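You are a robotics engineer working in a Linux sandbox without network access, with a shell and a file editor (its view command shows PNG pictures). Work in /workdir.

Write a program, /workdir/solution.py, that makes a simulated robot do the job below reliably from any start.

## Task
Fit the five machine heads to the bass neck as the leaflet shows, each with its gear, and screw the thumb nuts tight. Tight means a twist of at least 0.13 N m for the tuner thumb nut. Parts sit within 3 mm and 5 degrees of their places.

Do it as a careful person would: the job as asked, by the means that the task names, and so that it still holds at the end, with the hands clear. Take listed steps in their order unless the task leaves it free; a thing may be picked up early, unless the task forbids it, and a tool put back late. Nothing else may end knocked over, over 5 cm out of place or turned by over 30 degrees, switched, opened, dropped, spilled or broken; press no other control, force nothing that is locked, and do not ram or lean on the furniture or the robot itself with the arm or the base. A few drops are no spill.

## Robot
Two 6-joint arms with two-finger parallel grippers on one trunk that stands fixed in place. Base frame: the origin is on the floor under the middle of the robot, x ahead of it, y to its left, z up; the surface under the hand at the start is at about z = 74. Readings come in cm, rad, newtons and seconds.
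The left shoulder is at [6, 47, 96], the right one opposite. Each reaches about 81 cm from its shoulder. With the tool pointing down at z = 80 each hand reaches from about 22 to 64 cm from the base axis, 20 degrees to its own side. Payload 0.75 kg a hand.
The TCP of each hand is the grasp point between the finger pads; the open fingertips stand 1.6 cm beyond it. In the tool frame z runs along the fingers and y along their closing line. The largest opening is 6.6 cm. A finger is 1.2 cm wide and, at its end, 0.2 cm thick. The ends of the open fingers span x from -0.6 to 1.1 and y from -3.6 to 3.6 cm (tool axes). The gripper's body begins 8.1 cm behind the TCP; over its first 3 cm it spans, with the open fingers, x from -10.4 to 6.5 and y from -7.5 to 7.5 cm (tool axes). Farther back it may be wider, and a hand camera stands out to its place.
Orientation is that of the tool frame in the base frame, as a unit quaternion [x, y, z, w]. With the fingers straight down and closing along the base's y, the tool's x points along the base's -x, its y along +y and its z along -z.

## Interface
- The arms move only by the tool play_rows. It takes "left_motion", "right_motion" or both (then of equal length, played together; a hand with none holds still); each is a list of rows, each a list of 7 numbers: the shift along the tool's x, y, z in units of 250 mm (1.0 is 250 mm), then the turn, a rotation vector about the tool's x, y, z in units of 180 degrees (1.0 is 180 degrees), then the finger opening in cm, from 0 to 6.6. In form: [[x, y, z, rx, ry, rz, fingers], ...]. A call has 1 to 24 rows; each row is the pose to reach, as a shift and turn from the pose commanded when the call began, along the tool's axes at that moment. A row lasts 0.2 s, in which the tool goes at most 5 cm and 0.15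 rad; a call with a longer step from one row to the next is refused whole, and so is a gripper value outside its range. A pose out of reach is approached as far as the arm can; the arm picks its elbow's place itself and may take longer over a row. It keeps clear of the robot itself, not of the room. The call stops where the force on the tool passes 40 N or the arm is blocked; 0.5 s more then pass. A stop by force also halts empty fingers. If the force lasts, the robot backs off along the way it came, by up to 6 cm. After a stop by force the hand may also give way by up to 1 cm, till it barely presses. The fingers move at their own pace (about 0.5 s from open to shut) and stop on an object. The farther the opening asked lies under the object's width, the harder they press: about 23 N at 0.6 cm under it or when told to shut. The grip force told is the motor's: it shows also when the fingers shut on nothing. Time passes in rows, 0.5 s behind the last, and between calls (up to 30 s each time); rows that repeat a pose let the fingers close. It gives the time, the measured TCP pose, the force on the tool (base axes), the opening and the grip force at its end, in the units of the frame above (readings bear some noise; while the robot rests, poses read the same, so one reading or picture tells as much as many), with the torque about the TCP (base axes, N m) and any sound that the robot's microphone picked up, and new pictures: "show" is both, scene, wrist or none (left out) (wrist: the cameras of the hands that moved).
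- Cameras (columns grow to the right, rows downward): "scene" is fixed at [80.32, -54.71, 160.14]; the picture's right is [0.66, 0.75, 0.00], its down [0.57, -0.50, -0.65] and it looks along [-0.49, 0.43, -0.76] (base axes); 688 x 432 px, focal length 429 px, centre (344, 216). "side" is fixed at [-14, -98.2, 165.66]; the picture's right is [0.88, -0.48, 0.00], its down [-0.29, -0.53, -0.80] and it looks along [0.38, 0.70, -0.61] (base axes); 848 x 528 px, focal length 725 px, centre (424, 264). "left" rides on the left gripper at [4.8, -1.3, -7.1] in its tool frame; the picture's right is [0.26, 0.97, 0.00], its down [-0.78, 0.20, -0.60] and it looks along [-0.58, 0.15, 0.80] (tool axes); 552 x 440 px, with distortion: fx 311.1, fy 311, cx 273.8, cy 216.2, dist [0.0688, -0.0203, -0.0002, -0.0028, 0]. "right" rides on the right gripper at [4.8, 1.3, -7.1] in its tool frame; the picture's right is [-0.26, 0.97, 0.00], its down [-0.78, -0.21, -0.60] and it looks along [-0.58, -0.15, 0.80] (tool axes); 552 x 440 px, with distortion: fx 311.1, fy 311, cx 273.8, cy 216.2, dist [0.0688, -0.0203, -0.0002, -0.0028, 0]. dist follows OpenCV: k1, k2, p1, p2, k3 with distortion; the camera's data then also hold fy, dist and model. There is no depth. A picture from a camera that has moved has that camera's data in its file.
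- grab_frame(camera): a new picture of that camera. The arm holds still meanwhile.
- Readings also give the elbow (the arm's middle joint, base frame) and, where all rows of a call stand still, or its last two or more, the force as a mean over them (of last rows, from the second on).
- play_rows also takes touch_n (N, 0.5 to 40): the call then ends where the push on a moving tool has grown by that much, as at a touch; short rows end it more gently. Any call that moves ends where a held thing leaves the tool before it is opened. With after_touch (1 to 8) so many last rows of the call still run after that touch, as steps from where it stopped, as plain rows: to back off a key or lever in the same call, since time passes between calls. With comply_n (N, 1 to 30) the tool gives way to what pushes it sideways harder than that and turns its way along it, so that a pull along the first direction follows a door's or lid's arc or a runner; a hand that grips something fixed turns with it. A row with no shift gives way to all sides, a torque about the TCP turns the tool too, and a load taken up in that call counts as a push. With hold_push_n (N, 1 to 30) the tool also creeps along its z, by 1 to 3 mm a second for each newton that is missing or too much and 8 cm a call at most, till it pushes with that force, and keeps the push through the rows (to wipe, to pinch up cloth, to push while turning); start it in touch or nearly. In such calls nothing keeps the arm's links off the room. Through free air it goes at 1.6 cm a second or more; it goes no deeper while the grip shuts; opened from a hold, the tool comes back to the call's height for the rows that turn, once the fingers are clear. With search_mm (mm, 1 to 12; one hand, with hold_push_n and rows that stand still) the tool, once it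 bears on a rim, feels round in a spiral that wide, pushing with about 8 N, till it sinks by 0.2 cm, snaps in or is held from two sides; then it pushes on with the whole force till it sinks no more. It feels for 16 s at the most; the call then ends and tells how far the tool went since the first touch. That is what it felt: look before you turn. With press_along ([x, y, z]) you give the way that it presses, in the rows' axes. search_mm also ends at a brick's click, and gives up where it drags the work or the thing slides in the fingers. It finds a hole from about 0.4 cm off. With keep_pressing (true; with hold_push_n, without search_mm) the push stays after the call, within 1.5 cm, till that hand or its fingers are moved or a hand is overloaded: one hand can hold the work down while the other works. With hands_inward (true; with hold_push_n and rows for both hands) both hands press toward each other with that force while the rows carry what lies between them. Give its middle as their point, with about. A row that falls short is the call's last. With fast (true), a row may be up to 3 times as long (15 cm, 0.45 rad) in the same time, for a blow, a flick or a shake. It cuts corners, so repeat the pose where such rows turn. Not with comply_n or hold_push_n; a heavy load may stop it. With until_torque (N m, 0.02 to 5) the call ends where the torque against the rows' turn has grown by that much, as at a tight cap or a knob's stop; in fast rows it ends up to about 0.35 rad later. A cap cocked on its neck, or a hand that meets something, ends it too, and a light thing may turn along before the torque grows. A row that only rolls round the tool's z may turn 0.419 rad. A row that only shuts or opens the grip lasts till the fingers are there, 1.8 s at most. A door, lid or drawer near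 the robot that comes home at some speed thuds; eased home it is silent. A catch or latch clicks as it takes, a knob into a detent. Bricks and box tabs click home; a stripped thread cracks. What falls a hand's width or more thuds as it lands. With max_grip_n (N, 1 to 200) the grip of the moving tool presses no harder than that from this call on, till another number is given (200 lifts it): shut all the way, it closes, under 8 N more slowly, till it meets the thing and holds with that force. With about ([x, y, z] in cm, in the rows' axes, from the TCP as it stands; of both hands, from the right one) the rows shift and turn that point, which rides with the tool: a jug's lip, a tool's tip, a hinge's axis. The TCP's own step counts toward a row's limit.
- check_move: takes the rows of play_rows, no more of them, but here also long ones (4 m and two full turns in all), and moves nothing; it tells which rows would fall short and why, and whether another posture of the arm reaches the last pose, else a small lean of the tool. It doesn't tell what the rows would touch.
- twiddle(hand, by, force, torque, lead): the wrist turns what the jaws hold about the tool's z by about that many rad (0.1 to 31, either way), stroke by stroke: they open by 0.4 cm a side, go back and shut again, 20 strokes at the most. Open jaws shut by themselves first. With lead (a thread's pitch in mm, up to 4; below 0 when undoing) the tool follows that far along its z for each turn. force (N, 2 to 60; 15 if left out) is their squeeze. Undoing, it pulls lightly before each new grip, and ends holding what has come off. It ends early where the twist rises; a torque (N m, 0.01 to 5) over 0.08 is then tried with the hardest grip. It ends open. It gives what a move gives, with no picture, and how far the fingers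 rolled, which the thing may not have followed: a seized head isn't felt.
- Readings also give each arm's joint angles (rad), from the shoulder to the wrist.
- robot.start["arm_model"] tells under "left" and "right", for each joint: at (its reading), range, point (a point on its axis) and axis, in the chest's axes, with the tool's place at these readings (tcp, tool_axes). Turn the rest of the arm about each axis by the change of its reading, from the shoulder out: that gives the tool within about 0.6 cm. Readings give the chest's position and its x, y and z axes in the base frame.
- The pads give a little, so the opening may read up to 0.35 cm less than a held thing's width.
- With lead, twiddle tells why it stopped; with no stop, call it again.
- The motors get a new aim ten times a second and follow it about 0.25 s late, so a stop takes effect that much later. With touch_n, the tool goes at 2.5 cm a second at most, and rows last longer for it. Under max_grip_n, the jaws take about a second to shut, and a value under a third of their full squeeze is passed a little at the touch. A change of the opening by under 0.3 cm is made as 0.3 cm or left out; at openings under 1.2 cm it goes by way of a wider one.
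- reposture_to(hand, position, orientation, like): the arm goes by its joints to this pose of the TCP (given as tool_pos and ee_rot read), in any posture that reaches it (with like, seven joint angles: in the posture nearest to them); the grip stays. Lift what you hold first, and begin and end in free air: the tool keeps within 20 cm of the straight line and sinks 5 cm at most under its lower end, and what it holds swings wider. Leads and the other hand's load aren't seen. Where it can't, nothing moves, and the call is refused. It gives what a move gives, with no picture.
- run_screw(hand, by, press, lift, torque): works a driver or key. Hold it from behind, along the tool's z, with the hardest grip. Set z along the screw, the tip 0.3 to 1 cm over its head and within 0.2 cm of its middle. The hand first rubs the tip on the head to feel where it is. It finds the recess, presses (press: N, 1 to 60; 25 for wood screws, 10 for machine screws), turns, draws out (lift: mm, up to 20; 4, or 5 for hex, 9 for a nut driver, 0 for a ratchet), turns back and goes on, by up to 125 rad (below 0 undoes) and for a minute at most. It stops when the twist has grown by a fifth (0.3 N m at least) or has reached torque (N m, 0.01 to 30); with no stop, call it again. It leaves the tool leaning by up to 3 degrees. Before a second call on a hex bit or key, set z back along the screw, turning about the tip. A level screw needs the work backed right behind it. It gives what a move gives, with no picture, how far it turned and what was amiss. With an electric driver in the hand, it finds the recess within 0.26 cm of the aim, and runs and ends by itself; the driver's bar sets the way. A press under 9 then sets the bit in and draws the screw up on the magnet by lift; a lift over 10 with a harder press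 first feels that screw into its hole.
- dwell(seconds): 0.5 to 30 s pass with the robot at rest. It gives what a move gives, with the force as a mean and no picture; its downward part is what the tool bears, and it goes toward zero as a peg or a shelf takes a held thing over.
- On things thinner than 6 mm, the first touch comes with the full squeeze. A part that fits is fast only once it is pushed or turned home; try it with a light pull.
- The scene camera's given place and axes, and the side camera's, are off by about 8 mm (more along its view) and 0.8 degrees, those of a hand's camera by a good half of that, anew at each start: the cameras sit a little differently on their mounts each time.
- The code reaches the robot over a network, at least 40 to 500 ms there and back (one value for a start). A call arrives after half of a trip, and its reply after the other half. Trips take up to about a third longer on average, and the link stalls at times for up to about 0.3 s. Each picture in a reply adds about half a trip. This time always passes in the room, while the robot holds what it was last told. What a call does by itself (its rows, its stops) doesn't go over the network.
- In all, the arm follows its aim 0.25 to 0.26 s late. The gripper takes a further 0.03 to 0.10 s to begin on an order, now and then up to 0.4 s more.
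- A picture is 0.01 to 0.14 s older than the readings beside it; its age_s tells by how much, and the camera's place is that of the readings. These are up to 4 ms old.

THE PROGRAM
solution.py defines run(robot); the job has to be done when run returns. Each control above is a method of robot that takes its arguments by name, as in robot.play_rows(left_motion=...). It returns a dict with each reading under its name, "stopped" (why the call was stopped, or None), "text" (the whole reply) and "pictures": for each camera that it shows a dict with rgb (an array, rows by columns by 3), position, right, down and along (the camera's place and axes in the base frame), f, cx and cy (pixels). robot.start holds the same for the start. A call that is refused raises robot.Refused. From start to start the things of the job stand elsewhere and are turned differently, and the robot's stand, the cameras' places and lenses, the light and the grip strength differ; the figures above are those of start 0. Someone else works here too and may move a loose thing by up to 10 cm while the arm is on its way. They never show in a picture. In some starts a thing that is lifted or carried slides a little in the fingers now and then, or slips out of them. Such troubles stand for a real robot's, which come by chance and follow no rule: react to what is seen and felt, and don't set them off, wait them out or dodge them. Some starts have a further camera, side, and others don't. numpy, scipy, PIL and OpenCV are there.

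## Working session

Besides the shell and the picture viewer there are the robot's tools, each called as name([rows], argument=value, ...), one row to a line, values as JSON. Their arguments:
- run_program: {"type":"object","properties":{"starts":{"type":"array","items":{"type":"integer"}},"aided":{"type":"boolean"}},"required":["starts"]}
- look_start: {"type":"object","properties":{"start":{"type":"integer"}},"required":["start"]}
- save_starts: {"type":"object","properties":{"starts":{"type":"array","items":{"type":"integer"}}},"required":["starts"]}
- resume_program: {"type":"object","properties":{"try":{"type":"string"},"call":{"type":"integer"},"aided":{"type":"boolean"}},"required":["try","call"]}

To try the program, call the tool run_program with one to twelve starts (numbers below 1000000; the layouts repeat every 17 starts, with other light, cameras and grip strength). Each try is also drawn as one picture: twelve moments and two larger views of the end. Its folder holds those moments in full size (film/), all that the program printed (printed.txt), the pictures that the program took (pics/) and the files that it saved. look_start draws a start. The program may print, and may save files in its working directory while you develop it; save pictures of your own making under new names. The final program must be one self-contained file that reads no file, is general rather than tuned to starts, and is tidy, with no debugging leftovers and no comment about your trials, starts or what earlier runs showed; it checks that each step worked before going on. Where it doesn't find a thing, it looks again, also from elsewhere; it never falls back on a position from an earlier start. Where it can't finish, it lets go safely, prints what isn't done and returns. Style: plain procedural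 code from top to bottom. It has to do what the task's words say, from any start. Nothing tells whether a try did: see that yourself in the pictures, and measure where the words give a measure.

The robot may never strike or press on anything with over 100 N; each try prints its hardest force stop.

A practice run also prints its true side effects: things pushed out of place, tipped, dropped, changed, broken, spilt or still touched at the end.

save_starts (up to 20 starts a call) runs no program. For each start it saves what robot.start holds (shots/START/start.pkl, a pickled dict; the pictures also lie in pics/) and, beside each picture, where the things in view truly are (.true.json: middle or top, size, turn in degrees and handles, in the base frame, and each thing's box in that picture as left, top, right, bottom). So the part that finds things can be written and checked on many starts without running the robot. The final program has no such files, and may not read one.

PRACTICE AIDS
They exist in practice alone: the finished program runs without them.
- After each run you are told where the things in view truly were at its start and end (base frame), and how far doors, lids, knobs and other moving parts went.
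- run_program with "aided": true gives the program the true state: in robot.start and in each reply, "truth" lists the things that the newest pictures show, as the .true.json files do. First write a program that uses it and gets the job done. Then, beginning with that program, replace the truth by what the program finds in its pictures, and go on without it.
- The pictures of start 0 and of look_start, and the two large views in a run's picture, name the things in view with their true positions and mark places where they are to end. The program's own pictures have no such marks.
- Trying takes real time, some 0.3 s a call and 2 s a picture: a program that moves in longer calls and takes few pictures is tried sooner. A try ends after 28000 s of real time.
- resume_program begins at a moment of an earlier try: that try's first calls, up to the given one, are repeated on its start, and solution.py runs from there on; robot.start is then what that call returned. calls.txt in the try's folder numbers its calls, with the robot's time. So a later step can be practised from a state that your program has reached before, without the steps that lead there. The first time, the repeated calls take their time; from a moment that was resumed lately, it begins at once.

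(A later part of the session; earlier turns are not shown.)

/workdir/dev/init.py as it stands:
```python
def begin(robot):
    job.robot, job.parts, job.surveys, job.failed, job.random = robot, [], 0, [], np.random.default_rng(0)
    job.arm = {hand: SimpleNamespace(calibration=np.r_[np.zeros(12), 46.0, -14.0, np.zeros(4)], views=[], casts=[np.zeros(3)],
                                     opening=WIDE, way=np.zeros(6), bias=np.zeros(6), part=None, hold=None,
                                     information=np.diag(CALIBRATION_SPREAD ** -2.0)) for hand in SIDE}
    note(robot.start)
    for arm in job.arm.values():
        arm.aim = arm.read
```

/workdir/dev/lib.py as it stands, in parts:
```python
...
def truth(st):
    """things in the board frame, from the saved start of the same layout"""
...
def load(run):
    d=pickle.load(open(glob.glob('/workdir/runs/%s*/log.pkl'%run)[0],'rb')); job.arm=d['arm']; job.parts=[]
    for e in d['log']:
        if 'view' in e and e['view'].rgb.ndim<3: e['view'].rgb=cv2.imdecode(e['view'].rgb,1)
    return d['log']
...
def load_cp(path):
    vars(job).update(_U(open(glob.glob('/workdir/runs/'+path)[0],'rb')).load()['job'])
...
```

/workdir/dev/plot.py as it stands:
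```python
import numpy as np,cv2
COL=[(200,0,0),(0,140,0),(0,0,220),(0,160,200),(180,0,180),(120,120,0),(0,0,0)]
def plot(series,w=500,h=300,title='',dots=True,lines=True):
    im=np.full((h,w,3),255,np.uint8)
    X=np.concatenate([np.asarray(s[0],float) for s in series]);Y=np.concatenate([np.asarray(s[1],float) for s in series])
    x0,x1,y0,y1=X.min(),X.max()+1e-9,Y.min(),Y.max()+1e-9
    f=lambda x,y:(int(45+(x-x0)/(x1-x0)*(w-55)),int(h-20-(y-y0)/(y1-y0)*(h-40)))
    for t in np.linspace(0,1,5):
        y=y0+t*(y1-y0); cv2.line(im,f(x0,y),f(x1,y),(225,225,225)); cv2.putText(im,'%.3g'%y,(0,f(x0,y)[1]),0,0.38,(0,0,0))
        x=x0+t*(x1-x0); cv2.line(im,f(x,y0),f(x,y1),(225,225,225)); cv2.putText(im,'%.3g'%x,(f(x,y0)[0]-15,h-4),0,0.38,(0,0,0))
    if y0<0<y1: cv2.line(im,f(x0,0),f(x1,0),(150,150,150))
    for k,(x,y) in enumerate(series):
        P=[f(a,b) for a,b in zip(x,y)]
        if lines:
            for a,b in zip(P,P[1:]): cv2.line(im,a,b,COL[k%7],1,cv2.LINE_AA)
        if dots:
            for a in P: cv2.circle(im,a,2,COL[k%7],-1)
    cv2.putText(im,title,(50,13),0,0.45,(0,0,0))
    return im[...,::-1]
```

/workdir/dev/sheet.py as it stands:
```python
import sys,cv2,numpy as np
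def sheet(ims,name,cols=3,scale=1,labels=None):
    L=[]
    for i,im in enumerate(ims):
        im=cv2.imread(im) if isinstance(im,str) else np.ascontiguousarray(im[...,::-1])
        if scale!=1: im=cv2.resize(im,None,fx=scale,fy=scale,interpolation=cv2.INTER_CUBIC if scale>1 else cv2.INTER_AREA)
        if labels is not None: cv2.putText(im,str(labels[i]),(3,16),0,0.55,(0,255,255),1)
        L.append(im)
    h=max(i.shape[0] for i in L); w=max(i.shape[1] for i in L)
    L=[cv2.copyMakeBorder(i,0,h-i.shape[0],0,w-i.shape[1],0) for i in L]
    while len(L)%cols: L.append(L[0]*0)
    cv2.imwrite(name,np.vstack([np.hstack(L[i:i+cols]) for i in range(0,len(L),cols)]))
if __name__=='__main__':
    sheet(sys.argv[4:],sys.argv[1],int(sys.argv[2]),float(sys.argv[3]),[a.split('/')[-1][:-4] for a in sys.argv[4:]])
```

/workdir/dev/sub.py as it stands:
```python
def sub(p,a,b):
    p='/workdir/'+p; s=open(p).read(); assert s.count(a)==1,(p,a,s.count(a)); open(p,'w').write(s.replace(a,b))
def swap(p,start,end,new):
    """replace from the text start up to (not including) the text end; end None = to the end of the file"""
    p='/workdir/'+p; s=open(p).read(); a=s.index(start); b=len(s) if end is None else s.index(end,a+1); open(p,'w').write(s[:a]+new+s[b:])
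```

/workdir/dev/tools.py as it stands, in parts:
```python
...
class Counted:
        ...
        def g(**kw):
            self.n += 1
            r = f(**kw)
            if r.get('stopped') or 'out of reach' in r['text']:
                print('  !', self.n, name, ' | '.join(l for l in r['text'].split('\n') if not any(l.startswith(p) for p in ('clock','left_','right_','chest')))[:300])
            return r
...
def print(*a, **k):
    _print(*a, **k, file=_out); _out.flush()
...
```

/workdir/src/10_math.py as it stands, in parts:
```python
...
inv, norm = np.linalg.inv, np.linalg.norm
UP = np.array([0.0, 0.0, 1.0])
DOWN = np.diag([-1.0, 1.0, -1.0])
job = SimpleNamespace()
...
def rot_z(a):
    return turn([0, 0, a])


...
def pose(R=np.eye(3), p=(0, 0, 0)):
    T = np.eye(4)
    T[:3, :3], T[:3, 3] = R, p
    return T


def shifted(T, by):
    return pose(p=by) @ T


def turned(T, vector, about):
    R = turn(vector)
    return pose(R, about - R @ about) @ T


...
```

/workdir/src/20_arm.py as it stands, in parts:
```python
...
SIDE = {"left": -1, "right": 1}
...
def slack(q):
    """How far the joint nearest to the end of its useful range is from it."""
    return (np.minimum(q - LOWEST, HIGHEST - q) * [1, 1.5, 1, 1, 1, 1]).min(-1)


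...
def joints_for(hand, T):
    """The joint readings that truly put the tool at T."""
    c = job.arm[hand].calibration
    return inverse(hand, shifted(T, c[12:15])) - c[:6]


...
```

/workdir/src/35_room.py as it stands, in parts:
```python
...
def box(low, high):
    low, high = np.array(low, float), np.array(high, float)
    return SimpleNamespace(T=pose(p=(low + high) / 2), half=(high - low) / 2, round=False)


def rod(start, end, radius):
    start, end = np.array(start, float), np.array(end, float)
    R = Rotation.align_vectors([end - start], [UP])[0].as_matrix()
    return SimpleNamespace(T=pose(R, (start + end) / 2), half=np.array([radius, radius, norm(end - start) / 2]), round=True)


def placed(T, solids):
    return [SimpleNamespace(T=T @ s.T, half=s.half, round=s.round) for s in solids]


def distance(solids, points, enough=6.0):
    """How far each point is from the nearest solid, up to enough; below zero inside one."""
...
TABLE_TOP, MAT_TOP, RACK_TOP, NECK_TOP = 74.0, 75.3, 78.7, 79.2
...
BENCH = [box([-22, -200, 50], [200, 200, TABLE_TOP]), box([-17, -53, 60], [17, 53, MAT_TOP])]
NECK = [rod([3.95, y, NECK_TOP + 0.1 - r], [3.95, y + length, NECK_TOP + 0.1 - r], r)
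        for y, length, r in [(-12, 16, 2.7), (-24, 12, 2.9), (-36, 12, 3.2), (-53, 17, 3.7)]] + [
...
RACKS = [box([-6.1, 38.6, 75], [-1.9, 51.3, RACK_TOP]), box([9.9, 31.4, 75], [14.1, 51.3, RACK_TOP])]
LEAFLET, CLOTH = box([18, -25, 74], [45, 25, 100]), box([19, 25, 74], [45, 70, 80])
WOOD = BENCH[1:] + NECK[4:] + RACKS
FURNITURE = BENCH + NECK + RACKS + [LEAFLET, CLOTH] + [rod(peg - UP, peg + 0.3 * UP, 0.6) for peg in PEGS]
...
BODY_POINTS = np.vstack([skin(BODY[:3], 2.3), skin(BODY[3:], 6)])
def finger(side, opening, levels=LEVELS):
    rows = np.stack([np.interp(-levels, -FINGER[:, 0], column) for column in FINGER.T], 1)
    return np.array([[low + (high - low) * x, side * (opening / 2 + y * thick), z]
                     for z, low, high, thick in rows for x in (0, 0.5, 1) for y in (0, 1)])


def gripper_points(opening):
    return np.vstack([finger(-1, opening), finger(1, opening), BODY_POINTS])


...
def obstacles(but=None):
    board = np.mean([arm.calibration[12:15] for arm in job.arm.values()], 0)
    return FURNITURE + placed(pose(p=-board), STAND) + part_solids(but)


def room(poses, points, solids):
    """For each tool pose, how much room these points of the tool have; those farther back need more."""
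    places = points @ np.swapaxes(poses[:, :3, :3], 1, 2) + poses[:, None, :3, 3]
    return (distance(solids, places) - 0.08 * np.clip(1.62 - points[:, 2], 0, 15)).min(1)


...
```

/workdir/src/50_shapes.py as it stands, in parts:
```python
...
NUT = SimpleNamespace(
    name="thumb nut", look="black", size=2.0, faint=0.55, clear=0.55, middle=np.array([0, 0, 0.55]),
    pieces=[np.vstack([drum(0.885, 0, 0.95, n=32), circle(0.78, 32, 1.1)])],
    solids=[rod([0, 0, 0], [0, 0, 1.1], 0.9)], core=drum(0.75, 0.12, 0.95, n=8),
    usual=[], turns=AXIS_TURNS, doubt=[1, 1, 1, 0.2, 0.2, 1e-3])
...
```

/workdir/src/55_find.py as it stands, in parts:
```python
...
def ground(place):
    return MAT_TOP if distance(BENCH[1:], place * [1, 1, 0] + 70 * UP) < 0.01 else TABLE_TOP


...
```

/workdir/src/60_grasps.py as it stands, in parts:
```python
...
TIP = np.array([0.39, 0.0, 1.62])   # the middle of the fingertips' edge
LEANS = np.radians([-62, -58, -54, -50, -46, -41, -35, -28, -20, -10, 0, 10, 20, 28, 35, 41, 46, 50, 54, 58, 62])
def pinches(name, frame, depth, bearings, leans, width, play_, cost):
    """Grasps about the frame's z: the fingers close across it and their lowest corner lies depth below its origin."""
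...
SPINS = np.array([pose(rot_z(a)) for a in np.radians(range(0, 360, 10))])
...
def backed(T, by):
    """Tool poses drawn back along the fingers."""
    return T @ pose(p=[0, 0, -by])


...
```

View /workdir/v/a.png

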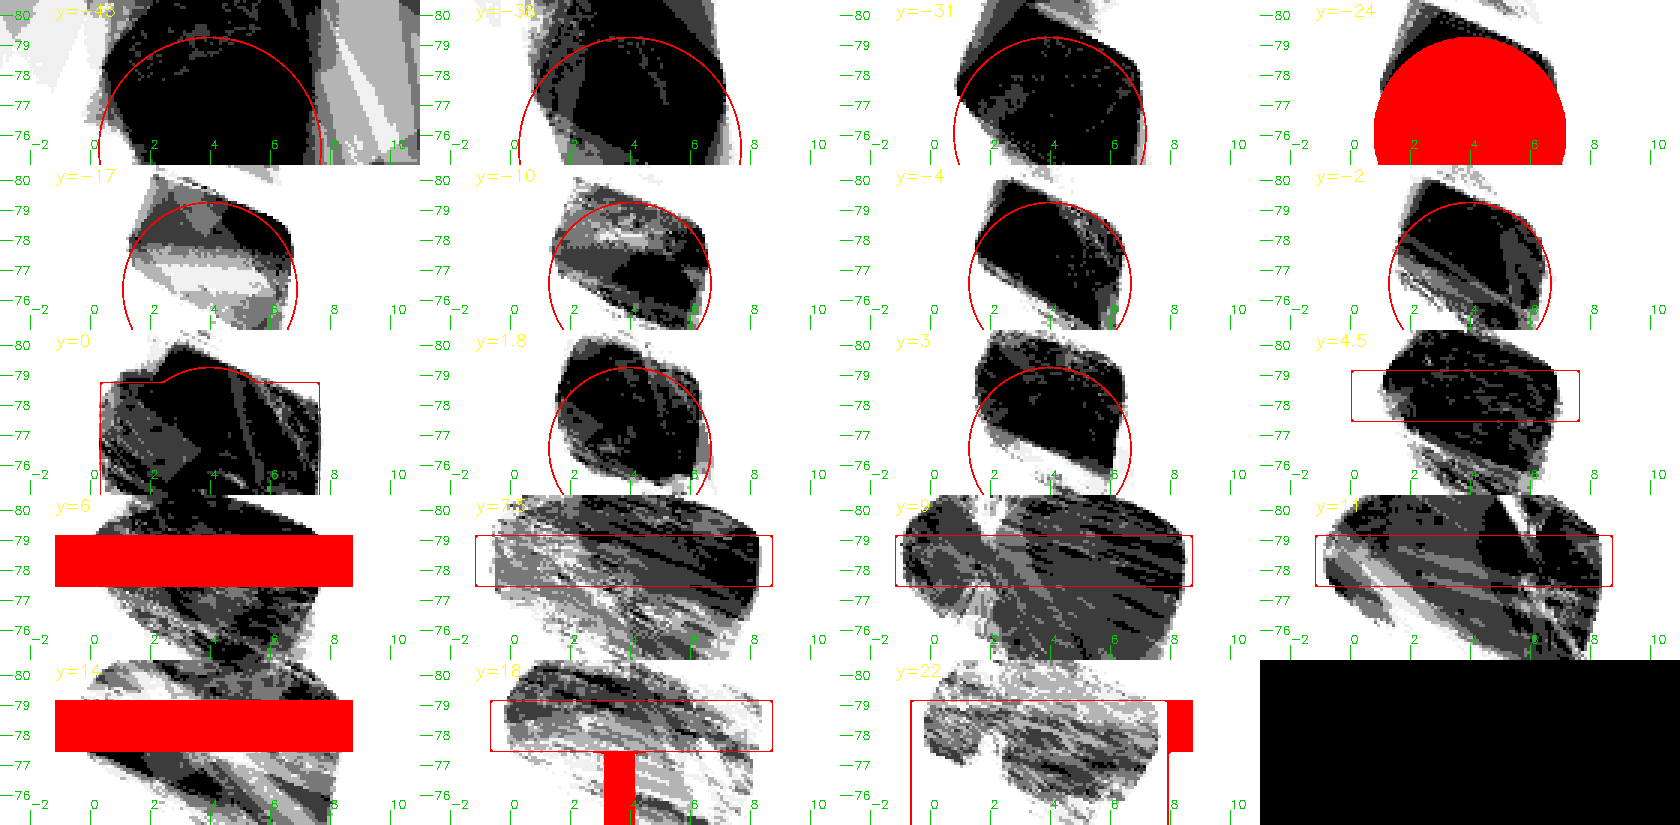

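View /workdir/v/b.png

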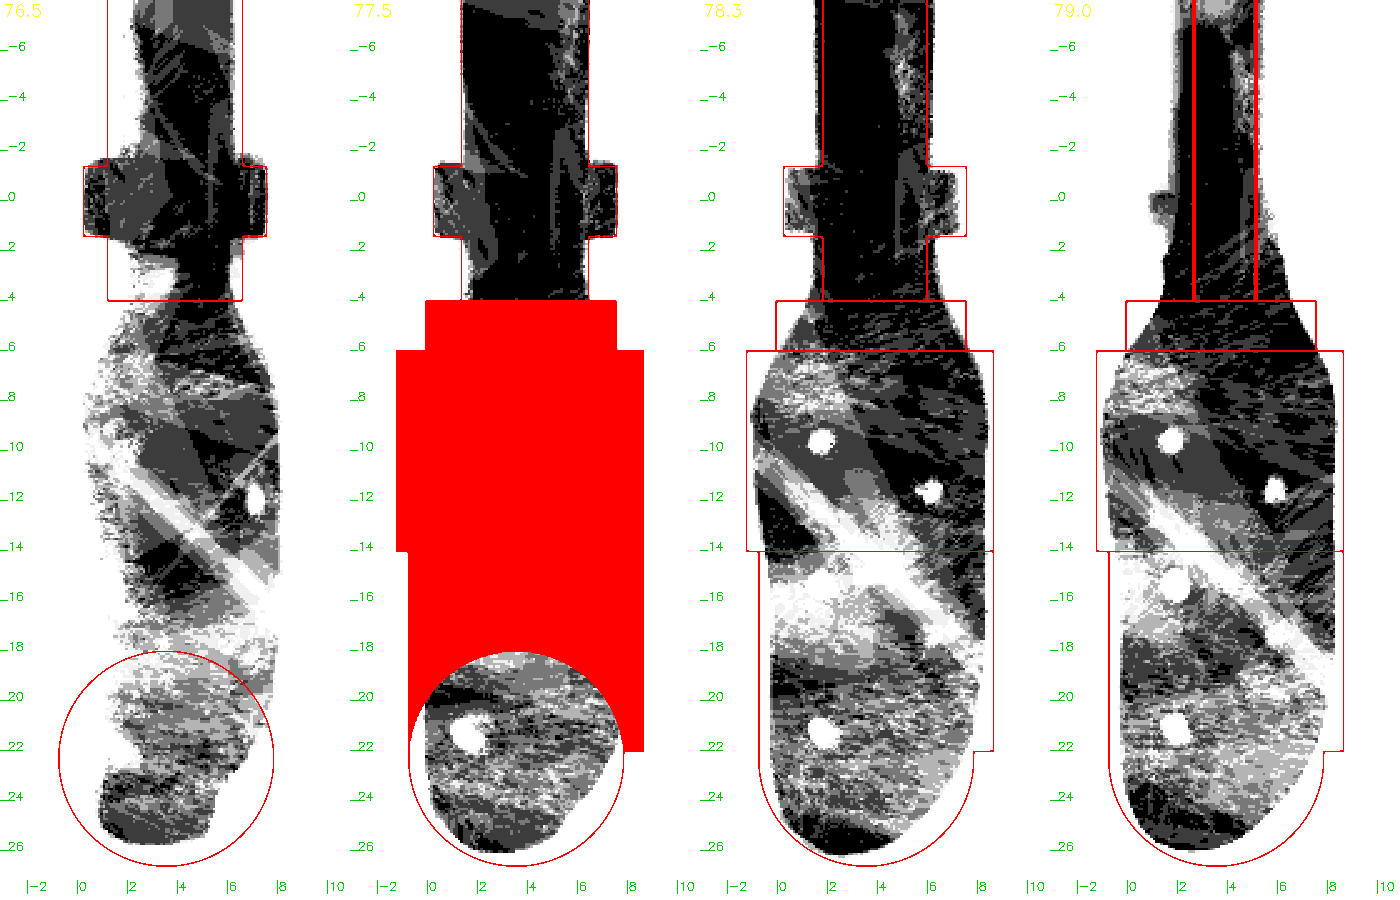

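```bash
cd /workdir && cp -r src old/src4 && cat > /tmp/ed.py <<'E'
exec(open('/workdir/dev/sub.py').read())
swap('src/35_room.py','NECK = [rod(','RACKS = ','''HEADSTOCK_EDGE = np.array([(6.3, 3), (8.3, 7.3), (8.5, 17), (7.5, 22.5), (4.6, 26.2), (1.5, 26.2), (-0.2, 23.5), (-0.3, 16), (-1, 8.3), (1.6, 3)])
NECK = [rod([3.95 + side * heel, -50, z], [3.95 + side * top, 4, z], radius)
        for side in (-1, 1) for heel, top, z, radius in [(2.65, 1.35, 77.8, 0.9), (1.3, 0.5, 78.15, 1.1)]] + [
    box([0.3, -1.5, 75], [7.6, 1.5, 78.1]), box([-1, -47, 75], [9, -41, 78.2]), box([1.6, 3, 77.6], [6.3, 23.6, NECK_TOP])] + [
    plank(start, end, 2.6, 77.6, NECK_TOP) for start, end in zip(HEADSTOCK_EDGE, HEADSTOCK_EDGE[1:])]
''')
sub('src/35_room.py','def placed(','''def plank(start, end, width, low, high):
    """A level box on the left of the line from start to end."""
    along = end - start
    return placed(pose(rot_z(np.arctan2(along[1], along[0])), [*start, 0]), [box([0, 0, low], [norm(along), width, high])])[0]


def placed(''')
sub('src/35_room.py','WOOD = BENCH[1:] + NECK[4:] + RACKS','WOOD = BENCH[1:] + NECK + RACKS')
E
cat dev/sub.py; python3 /tmp/ed.py; cat > /tmp/t.py <<'E'
exec(open('/workdir/dev/lib.py').read())
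d=np.load('/tmp/carve.npz'); free2=d['free2']; res=0.1
xs2=np.arange(-3,11,res); ys2=np.arange(-8,28,res)
P2=np.stack(np.meshgrid(xs2,ys2,[76.5,77.5,78.3,79.0],indexing='ij'),-1)
ims=[]
for k in (1,2,3):
    im=np.clip(free2[:,:,k].T*60,0,255).astype(np.uint8); im=cv2.cvtColor(cv2.resize(im,None,fx=2,fy=2,interpolation=0),cv2.COLOR_GRAY2RGB)
    d=cv2.resize(distance(NECK,P2[:,:,k]).T,None,fx=2,fy=2); im[abs(d)<0.03]=(255,0,0)
    ims.append(im)
sheet(ims,'v/a.png',4)
E
rm -f v/a.png; python3 /tmp/t.py
```

```text
def sub(p,a,b):
    p='/workdir/'+p; s=open(p).read(); assert s.count(a)==1,(p,a,s.count(a)); open(p,'w').write(s.replace(a,b))
def swap(p,start,end,new):
    """replace from the text start up to (not including) the text end; end None = to the end of the file"""
    p='/workdir/'+p; s=open(p).read(); a=s.index(start); b=len(s) if end is None else s.index(end,a+1); open(p,'w').write(s[:a]+new+s[b:])
```

View /workdir/v/a.png

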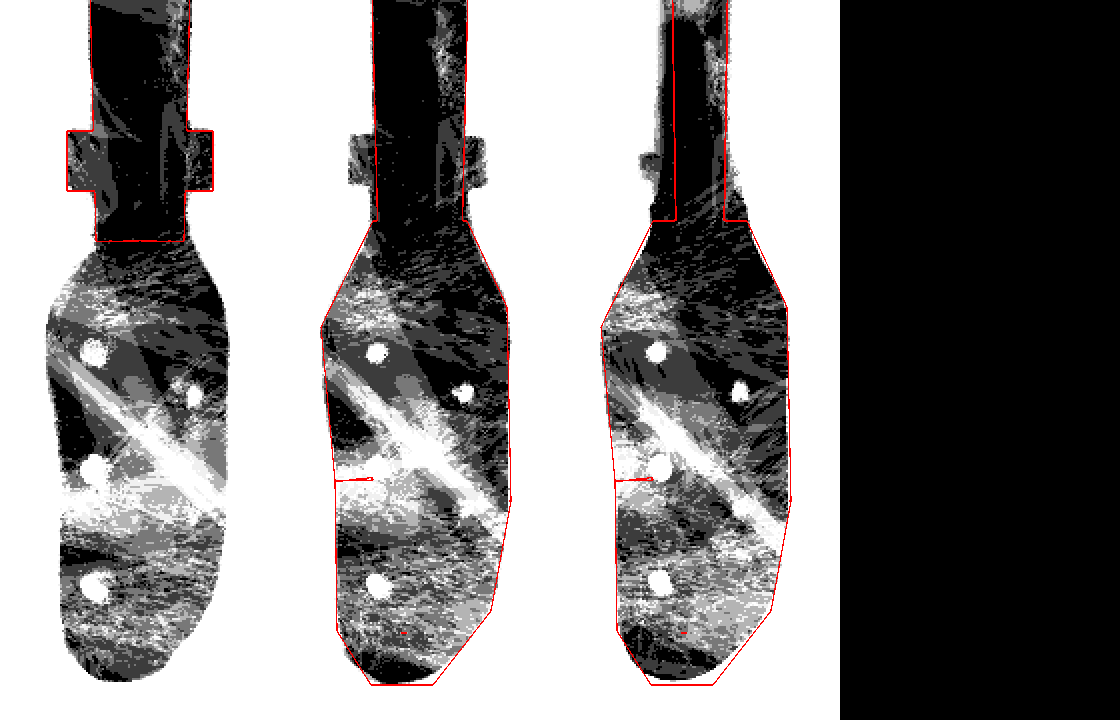

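```bash
cd /workdir && cat > /tmp/t.py <<'E'
exec(open('/workdir/dev/lib.py').read())
load_cp('030_start0/cp_over.pkl'); job.parts=[]
def best(T0,grasps,solids,spins=SPINS):
    out=(-9,None)
    for hand in SIDE:
        T=((T0@spins)[:,None]@np.array([g.T for g in grasps]))
        idx=np.indices(T.shape[:2]).reshape(2,-1).T; T=T.reshape(-1,4,4)
        reach=np.min([slack(joints_for(hand,P)) for P in (T,backed(T,3),shifted(T,1.6*UP))],0)
        ok=(reach>0.01)&(T[:,2,2]<-0.4)
        if not ok.any(): continue
        P=T[ok]; pts=gripper_points(grasps[0].opening)
        r=np.minimum(room(shifted(P,0.4*UP),pts,solids),room(backed(P,3),pts,solids)); r0=room(P,pts,solids); r=np.where(r0>0.05,r,np.minimum(r,r0))
        k=r.argmax()
        if r[k]>out[0]: out=(r[k],'%s lean%.0f'%(hand[0],np.degrees(np.arccos(-P[k,2,2]))))
    return '%5.2f %-9s'%(out[0],out[1])
A=NUT.grasps
Bg=pinches("top",pose(p=[0,0,1.1]),0.45,[0],LEANS,1.8,0.45,0)
def tilted(G,a,lift):
    return [SimpleNamespace(**{**vars(g),'T':shifted(turned(g.T,[s*a,0,0],np.array([0,0,0.7])),lift*UP)}) for g in G for s in (-1,1)]
for st in range(17):
    tr,B=truth(st)
    for a in job.arm.values(): a.calibration=np.r_[np.zeros(12),*B,np.zeros(4)]
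    solids=obstacles()
    for c,t,y in tr['black']:
        if t>10: continue
        T=pose(p=[*c[:2],ground(c)]); a=best(T,A,solids)
        if float(a[:5])<0.4: print(st,c[:2].round(1),'A',a,'B',best(T,Bg,solids),'C',best(T,tilted(Bg,0.2,0),solids),'D',best(T,tilted(Bg,0.35,0.05),solids))
E
time python3 /tmp/t.py
```

```text
0 [  0.  -30.6] A  0.30 r lean41  B  0.16 r lean35  C  0.38 r lean37  D  0.35 r lean34 
2 [-0.6  0.4] A  0.33 r lean20  B  0.33 r lean20  C  0.33 r lean23  D  0.33 r lean28 
5 [9.3 0.1] A -0.07 r lean0   B  0.29 r lean0   C  0.37 r lean11  D  0.37 r lean20 
6 [ 7.9 -3.1] A -0.31 r lean10  B -0.23 r lean10  C -0.06 r lean15  D  0.21 r lean22 
9 [11.8  7.2] A -0.62 r lean28  B -0.39 r lean28  C  0.03 r lean30  D  0.45 r lean28 
9 [  8.2 -14.9] A  0.39 r lean10  B  0.39 r lean10  C  0.39 r lean15  D  0.26 r lean20 
10 [10.9  0.6] A  0.04 r lean28  B  0.56 r lean28  C  0.75 r lean23  D  0.58 r lean22 
12 [10.2  5.5] A -1.07 r lean41  B -0.98 r lean46  C -0.95 r lean42  D -0.80 r lean40 
13 [10.7  1.6] A  0.02 r lean20  B  0.38 r lean28  C  0.69 r lean23  D  0.58 r lean22 
14 [11.   5.2] A -0.18 r lean28  B -0.01 r lean20  C  0.22 r lean30  D  0.58 r lean22 
real	0m33.125s
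user	1m0.338s
sys	0m1.268s
```

```bash
cd /workdir && cat > /tmp/t.py <<'E'
exec(open('/workdir/dev/lib.py').read())
load_cp('030_start0/cp_over.pkl'); job.parts=[]
rng=np.random.default_rng(0)
dense=np.linspace(1.62,-6.3,24)
def search(c,maxtilt,play,depth,n=30000):
    b=rng.uniform(-np.pi,np.pi,n); lean=rng.uniform(-1.1,1.1,n); tilt=rng.uniform(-maxtilt,maxtilt,n)
    R=(Rotation.from_euler('ZX',np.c_[b,tilt]).as_matrix())@DOWN@Rotation.from_euler('y',lean[:,None]).as_matrix()
    edge=0.51*np.sign(lean)
    corner=np.array([*c[:2],ground(c)+1.1-depth])
    T=np.tile(np.eye(4),(n,1,1)); T[:,:3,:3]=R; T[:,:3,3]=corner-np.einsum('nij,nj->ni',R,TIP-edge[:,None]*[1,0,0])
    out=[]
    for hand in SIDE:
        ok=(slack(joints_for(hand,T))>-0.02)&(T[:,2,2]<-0.3)
        if not ok.any(): continue
        P=T[ok]; w=1.75+2*play
        pts=np.vstack([finger(-1,w,dense),finger(1,w,dense),BODY_POINTS])
        W=pts@np.swapaxes(P[:,:3,:3],1,2)+P[:,None,:3,3]
        d=distance(FURNITURE[2:],W); floor=distance(BENCH,W).min(1)
        r=np.where(floor>0.02,d.min(1),-9); k=r.argmax()
        out.append((r[k],hand[0],np.degrees([b[ok][k],lean[ok][k],tilt[ok][k]]).round(),pts[d[k].argmin()].round(1),W[k,d[k].argmin()].round(1)))
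    return max(out,key=lambda o:o[0])
for st,c in [(12,(10.2,5.5)),(9,(11.8,7.2)),(6,(7.9,-3.1))]:
    tr,B=truth(st); c=np.array([*c,75.8])
    for a in job.arm.values(): a.calibration=np.r_[np.zeros(12),*B,np.zeros(4)]
    for mt,pl,dp in [(0.0,0.3,0.45),(0.2,0.3,0.45),(0.35,0.3,0.45),(0.5,0.3,0.3),(0.35,0.15,0.3),(0.8,-0.87,0.3)]:
        print(st,mt,pl,dp,search(c,mt,pl,dp))
E
time python3 /tmp/t.py
```

```text
12 0.0 0.3 0.45 (np.float64(-0.5726248025894165), 'r', array([-130.,   45.,    0.]), array([ 0.2, -2.6, -1.8]), array([ 6.8,  5.5, 78.6]))
12 0.2 0.3 0.45 (np.float64(-0.607281506061554), 'r', array([-131.,   44.,    1.]), array([-2.1, -3.1, -3.5]), array([ 4.5,  3.8, 78.2]))
12 0.35 0.3 0.45 (np.float64(-0.4644419550895691), 'r', array([  4., -34.,  13.]), array([ 2. ,  1.2, -2.2]), array([ 7.1,  5.9, 78.7]))
12 0.5 0.3 0.3 (np.float64(-0.20211350917816162), 'r', array([  1., -31.,  24.]), array([ 3.2, -3.4, -5.3]), array([ 4.7,  0.4, 79. ]))
12 0.35 0.15 0.3 (np.float64(-0.23263245820999146), 'r', array([ -6., -31.,  19.]), array([ 2.3, -1. , -3.2]), array([ 6.3,  3.8, 79. ]))
12 0.8 -0.87 0.3 (np.float64(-0.09252536296844482), 'r', array([170.,  22., -28.]), array([-1.7, -0. , -2.5]), array([ 6.9,  4.5, 78.9]))
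9 0.0 0.3 0.45 (np.float64(0.1445697546005249), 'r', array([-116.,   31.,    0.]), array([-2. , -3. , -3.2]), array([ 7.3,  4.8, 79.1]))
9 0.2 0.3 0.45 (np.float64(0.5506269931793213), 'r', array([-179.,   21.,  -11.]), array([-1.9, -1.2, -2.9]), array([ 8.6,  7.6, 79.7]))
9 0.35 0.3 0.45 (np.float64(0.8671503067016602), 'r', array([-170.,   18.,  -18.]), array([-1.6, -2.7, -2.2]), array([ 9. ,  8.3, 79.8]))
9 0.5 0.3 0.3 (np.float64(1.2181459543883184), 'r', array([177.,  13., -25.]), array([-3.5,  7.6, -7.3]), array([ 5.9, -2.7, 80. ]))
9 0.35 0.15 0.3 (np.float64(1.040486216545105), 'r', array([174.,  15., -18.]), array([-1.7, -1. , -2.5]), array([ 9.1,  7.3, 79.8]))
9 0.8 -0.87 0.3 (np.float64(1.2446974515914917), 'r', array([175.,  14., -23.]), array([-1.9, -0. , -2.9]), array([ 8.9,  5.9, 79.7]))
6 0.0 0.3 0.45 (np.float64(0.038435817459738106), 'r', array([162.,   1.,   0.]), array([-1.1,  2.2, -0.8]), array([ 6.3, -4.8, 78.3]))
6 0.2 0.3 0.45 (np.float64(0.1937727928161621), 'r', array([-171.,    7.,  -10.]), array([-0.8, -1.9, -0.1]), array([ 6.7, -1.7, 77.9]))
6 0.35 0.3 0.45 (np.float64(0.3425779938697815), 'r', array([-176.,    1.,  -18.]), array([-0.3, -1.5,  1.3]), array([ 7.7, -1.8, 76.7]))
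6 0.5 0.3 0.3 (np.float64(0.46178293228149414), 'r', array([-163.,    4.,  -28.]), array([-0.1, -1.3,  1.6]), array([ 7.6, -2. , 76.7]))
6 0.35 0.15 0.3 (np.float64(0.45465171337127686), 'r', array([-177.,    1.,  -16.]), array([-0.7, -1.6,  0.2]), array([ 7.3, -2. , 77.9]))
6 0.8 -0.87 0.3 (np.float64(0.9058557836832345), 'r', array([-87.,  -1.,  -6.]), array([ 1.5, -0.9, -0.4]), array([ 7.2, -2.5, 78.2]))
real	0m53.069s
user	1m10.796s
sys	0m10.516s
```

```bash
cd /workdir && grep -h "hold n" runs/030_*/out.txt | awk '{print $3,$5,$7,$9}' | tr '\n' ';' | head -c 4000; echo; grep -h "SEAT" runs/030_*/out.txt; grep -h "stud q\|holes" runs/030_*/out.txt | head -50
```

```text
247 0.94 0.68 0.66;249 0.99 0.72 0.66;247 0.99 0.73 0.66;257 0.97 0.61 0.65;256 0.97 0.74 0.65;254 0.96 0.73 0.65;336 0.80 0.61 0.65;335 0.68 0.64 0.65;336 0.64 0.61 0.65;340 0.46 0.51 0.65;189 0.84 0.78 0.64;188 0.87 0.77 0.64;189 0.89 0.77 0.64;191 0.81 0.67 0.64;194 0.26 0.28 0.64;190 0.23 0.19 0.64;187 0.22 0.17 0.64;188 0.16 0.15 0.64;219 0.94 0.79 2.58;217 0.99 0.79 2.58;213 0.98 0.79 2.58;167 0.80 0.64 3.02;166 0.95 0.76 3.02;315 1.00 0.80 0.64;317 0.99 0.73 0.64;318 0.99 0.72 0.64;277 1.00 0.81 0.62;280 0.96 0.75 0.62;279 0.96 0.76 0.62;237 0.89 0.76 2.56;232 0.97 0.81 2.56;228 0.99 0.82 2.56;174 0.92 0.73 0.62;174 0.79 0.76 0.62;177 0.84 0.75 0.62;60 0.66 0.96 2.56;61 0.72 0.97 2.56;57 0.55 0.90 2.50;56 0.66 0.94 2.48;54 0.46 0.76 2.60;53 0.65 0.93 2.60;53 0.75 0.90 2.42;55 0.57 0.87 2.42;56 0.53 0.96 2.40;55 0.55 0.86 2.40;284 0.93 0.80 0.64;278 0.91 0.73 0.64;214 0.85 0.77 0.62;214 0.88 0.76 0.62;211 0.88 0.77 0.62;222 0.86 0.79 0.62;245 0.25 0.42 0.62;216 0.11 0.12 0.62;219 0.12 0.10 0.62;238 0.13 0.10 0.62;172 0.78 0.71 3.02;171 0.83 0.70 3.02;214 0.82 0.77 0.62;216 0.88 0.76 0.62;214 0.88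 0.75 0.62;221 0.86 0.78 0.62;219 0.15 0.29 0.62;214 0.11 0.09 0.64;209 0.11 0.09 0.64;210 0.13 0.10 0.64;239 0.94 0.80 0.64;240 0.82 0.66 0.64;144 0.75 0.48 0.34;146 0.58 0.48 0.34;147 0.55 0.46 0.34;152 0.58 0.46 0.36;152 0.54 0.44 0.36;157 0.56 0.45 0.36;209 0.97 0.82 2.55;210 0.99 0.82 2.55;210 0.98 0.81 2.55;252 0.82 0.79 0.62;255 0.98 0.78 0.62;251 0.97 0.79 0.62;247 0.96 0.74 0.62;253 0.93 0.77 0.62;261 0.93 0.77 0.62;246 0.89 0.78 0.64;282 0.72 0.60 0.64;255 0.85 0.79 0.64;255 0.82 0.79 0.64;223 0.84 0.64 0.62;220 0.81 0.70 0.62;221 0.80 0.69 0.62;50 0.50 0.56 2.58;49 0.35 0.36 2.58;54 0.55 0.95 2.52;56 0.85 0.96 2.52;55 0.73 0.82 2.41;55 0.65 0.95 2.41;51 0.59 0.96 2.58;51 0.51 0.89 2.58;53 0.97 0.88 2.41;55 0.63 0.98 2.41;
SEAT machine head 0 [ 0.09 -0.01  0.14] [0.3 0.6 0. ] q 0.73
SEAT machine head 1 [0.1  0.   0.04] [ 1.1 -1.2  1.3] q 0.70
SEAT machine head 0 [ 0.09 -0.09  0.02] [-0.8 -0.6 -0.4] q 0.76
SEAT machine head 1 [ 0.14  0.01 -0.03] [ 0.8 -0.5 -0.1] q 0.73
SEAT machine head 2 [-0.12  0.   -0.01] [-0.1 -1.2  1.3] q 0.76
SEAT machine head 3 [-0.06 -0.02  0.02] [ 0.4 -0.3  0.2] q 0.77
SEAT machine head 4 [ 0.03 -0.05  0.04] [-0.1 -0.1 -3.1] q 0.76
SEAT gear 0 [-0.03  0.06  0.08] [-3.4  0.9  0.9] q 0.89
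SEAT gear 1 [-0.12 -0.01  0.1 ] [4.2 3.5 0.7] q 0.80
SEAT gear 2 [ 0.15 -0.13  0.09] [-2.9  2.4 -1.3] q 0.73
SEAT gear 3 [ 0.17 -0.05  0.04] [-0.   2.   1.1] q 0.86
SEAT gear 4 [ 0.08 -0.03  0.1 ] [3.4 0.6 1.7] q 0.87
SEAT machine head 0 [0.29 0.12 0.08] [ 0.8 -0.2  1.5] q 0.70
SEAT machine head 0 [0.22 0.05 0.03] [-0.7 -0.7 -0.3] q 0.73
SEAT machine head 1 [0.11 0.12 0.16] [-0.4 -1.3 -4.1] q 0.75
SEAT machine head 2 [0.08 0.11 0.  ] [ 2.  -1.7 -0.1] q 0.65
SEAT machine head 3 [0.11 0.13 0.18] [ 1.3  0.5 -3.1] q 0.76
SEAT machine head 4 [0.15 0.1  0.1 ] [ 0.2 -0.5 -2.2] q 0.72
SEAT gear 0 [-0.1   0.09 -0.06] [-0.1 -0.4  0.1] q 0.76
SEAT gear 1 [ 0.03 -0.04  0.09] [-2.2 -0.3  2.7] q 0.70
SEAT gear 2 [ 0.1  -0.03  0.04] [-2.2  3.3  1.2] q 0.83
SEAT gear 3 [ 0.12 -0.03  0.03] [-4.1  0.4  1.1] q 0.70
SEAT gear 4 [ 0.04 -0.    0.02] [-6.8  1.6 -0.7] q 0.85
   holes [[-0.02, -0.03, 0.0], [-0.02, -0.03, 0.0]]
   holes [[-0.02, -0.02, 0.0], [-0.01, -0.03, 0.0], [-0.01, -0.03, 0.0]]
   holes [[0.02, 0.02, 0.0]]
   holes []
   holes [[-0.03, 0.01, 0.0], [-0.03, 0.01, 0.0]]
   holes [[0.01, -0.01, 0.0], [0.01, -0.0, 0.0]]
   holes []
   holes [[-0.02, -0.02, 0.0], [-0.02, -0.02, 0.0]]
   holes []
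   stud q 0.56 [ 0.11 -0.02  0.03]
   stud q 0.60 [ 0.05 -0.05  0.04]
   stud q 0.73 [ 0.11 -0.05  0.09]
   stud q 0.79 [ 0.11 -0.03  0.05]
   stud q 0.66 [0.02 0.   0.04]
   holes []
   holes []
   holes [[0.0, -0.0, 0.0]]
   holes [[0.13, 0.07, 0.0], [0.14, 0.09, 0.0]]
   holes [[0.13, 0.16, 0.0], [0.16, 0.14, 0.0], [0.15, 0.15, 0.0]]
   holes []
   holes []
   holes []
   stud q 0.74 [-0.03 -0.05  0.11]
   stud q 0.54 [ 0.08 -0.01 -0.1 ]
   stud q 0.63 [-0.01 -0.04  0.07]
   stud q 0.62 [ 0.06  0.   -0.02]
   stud q 0.51 [-0.05  0.03 -0.05]
```

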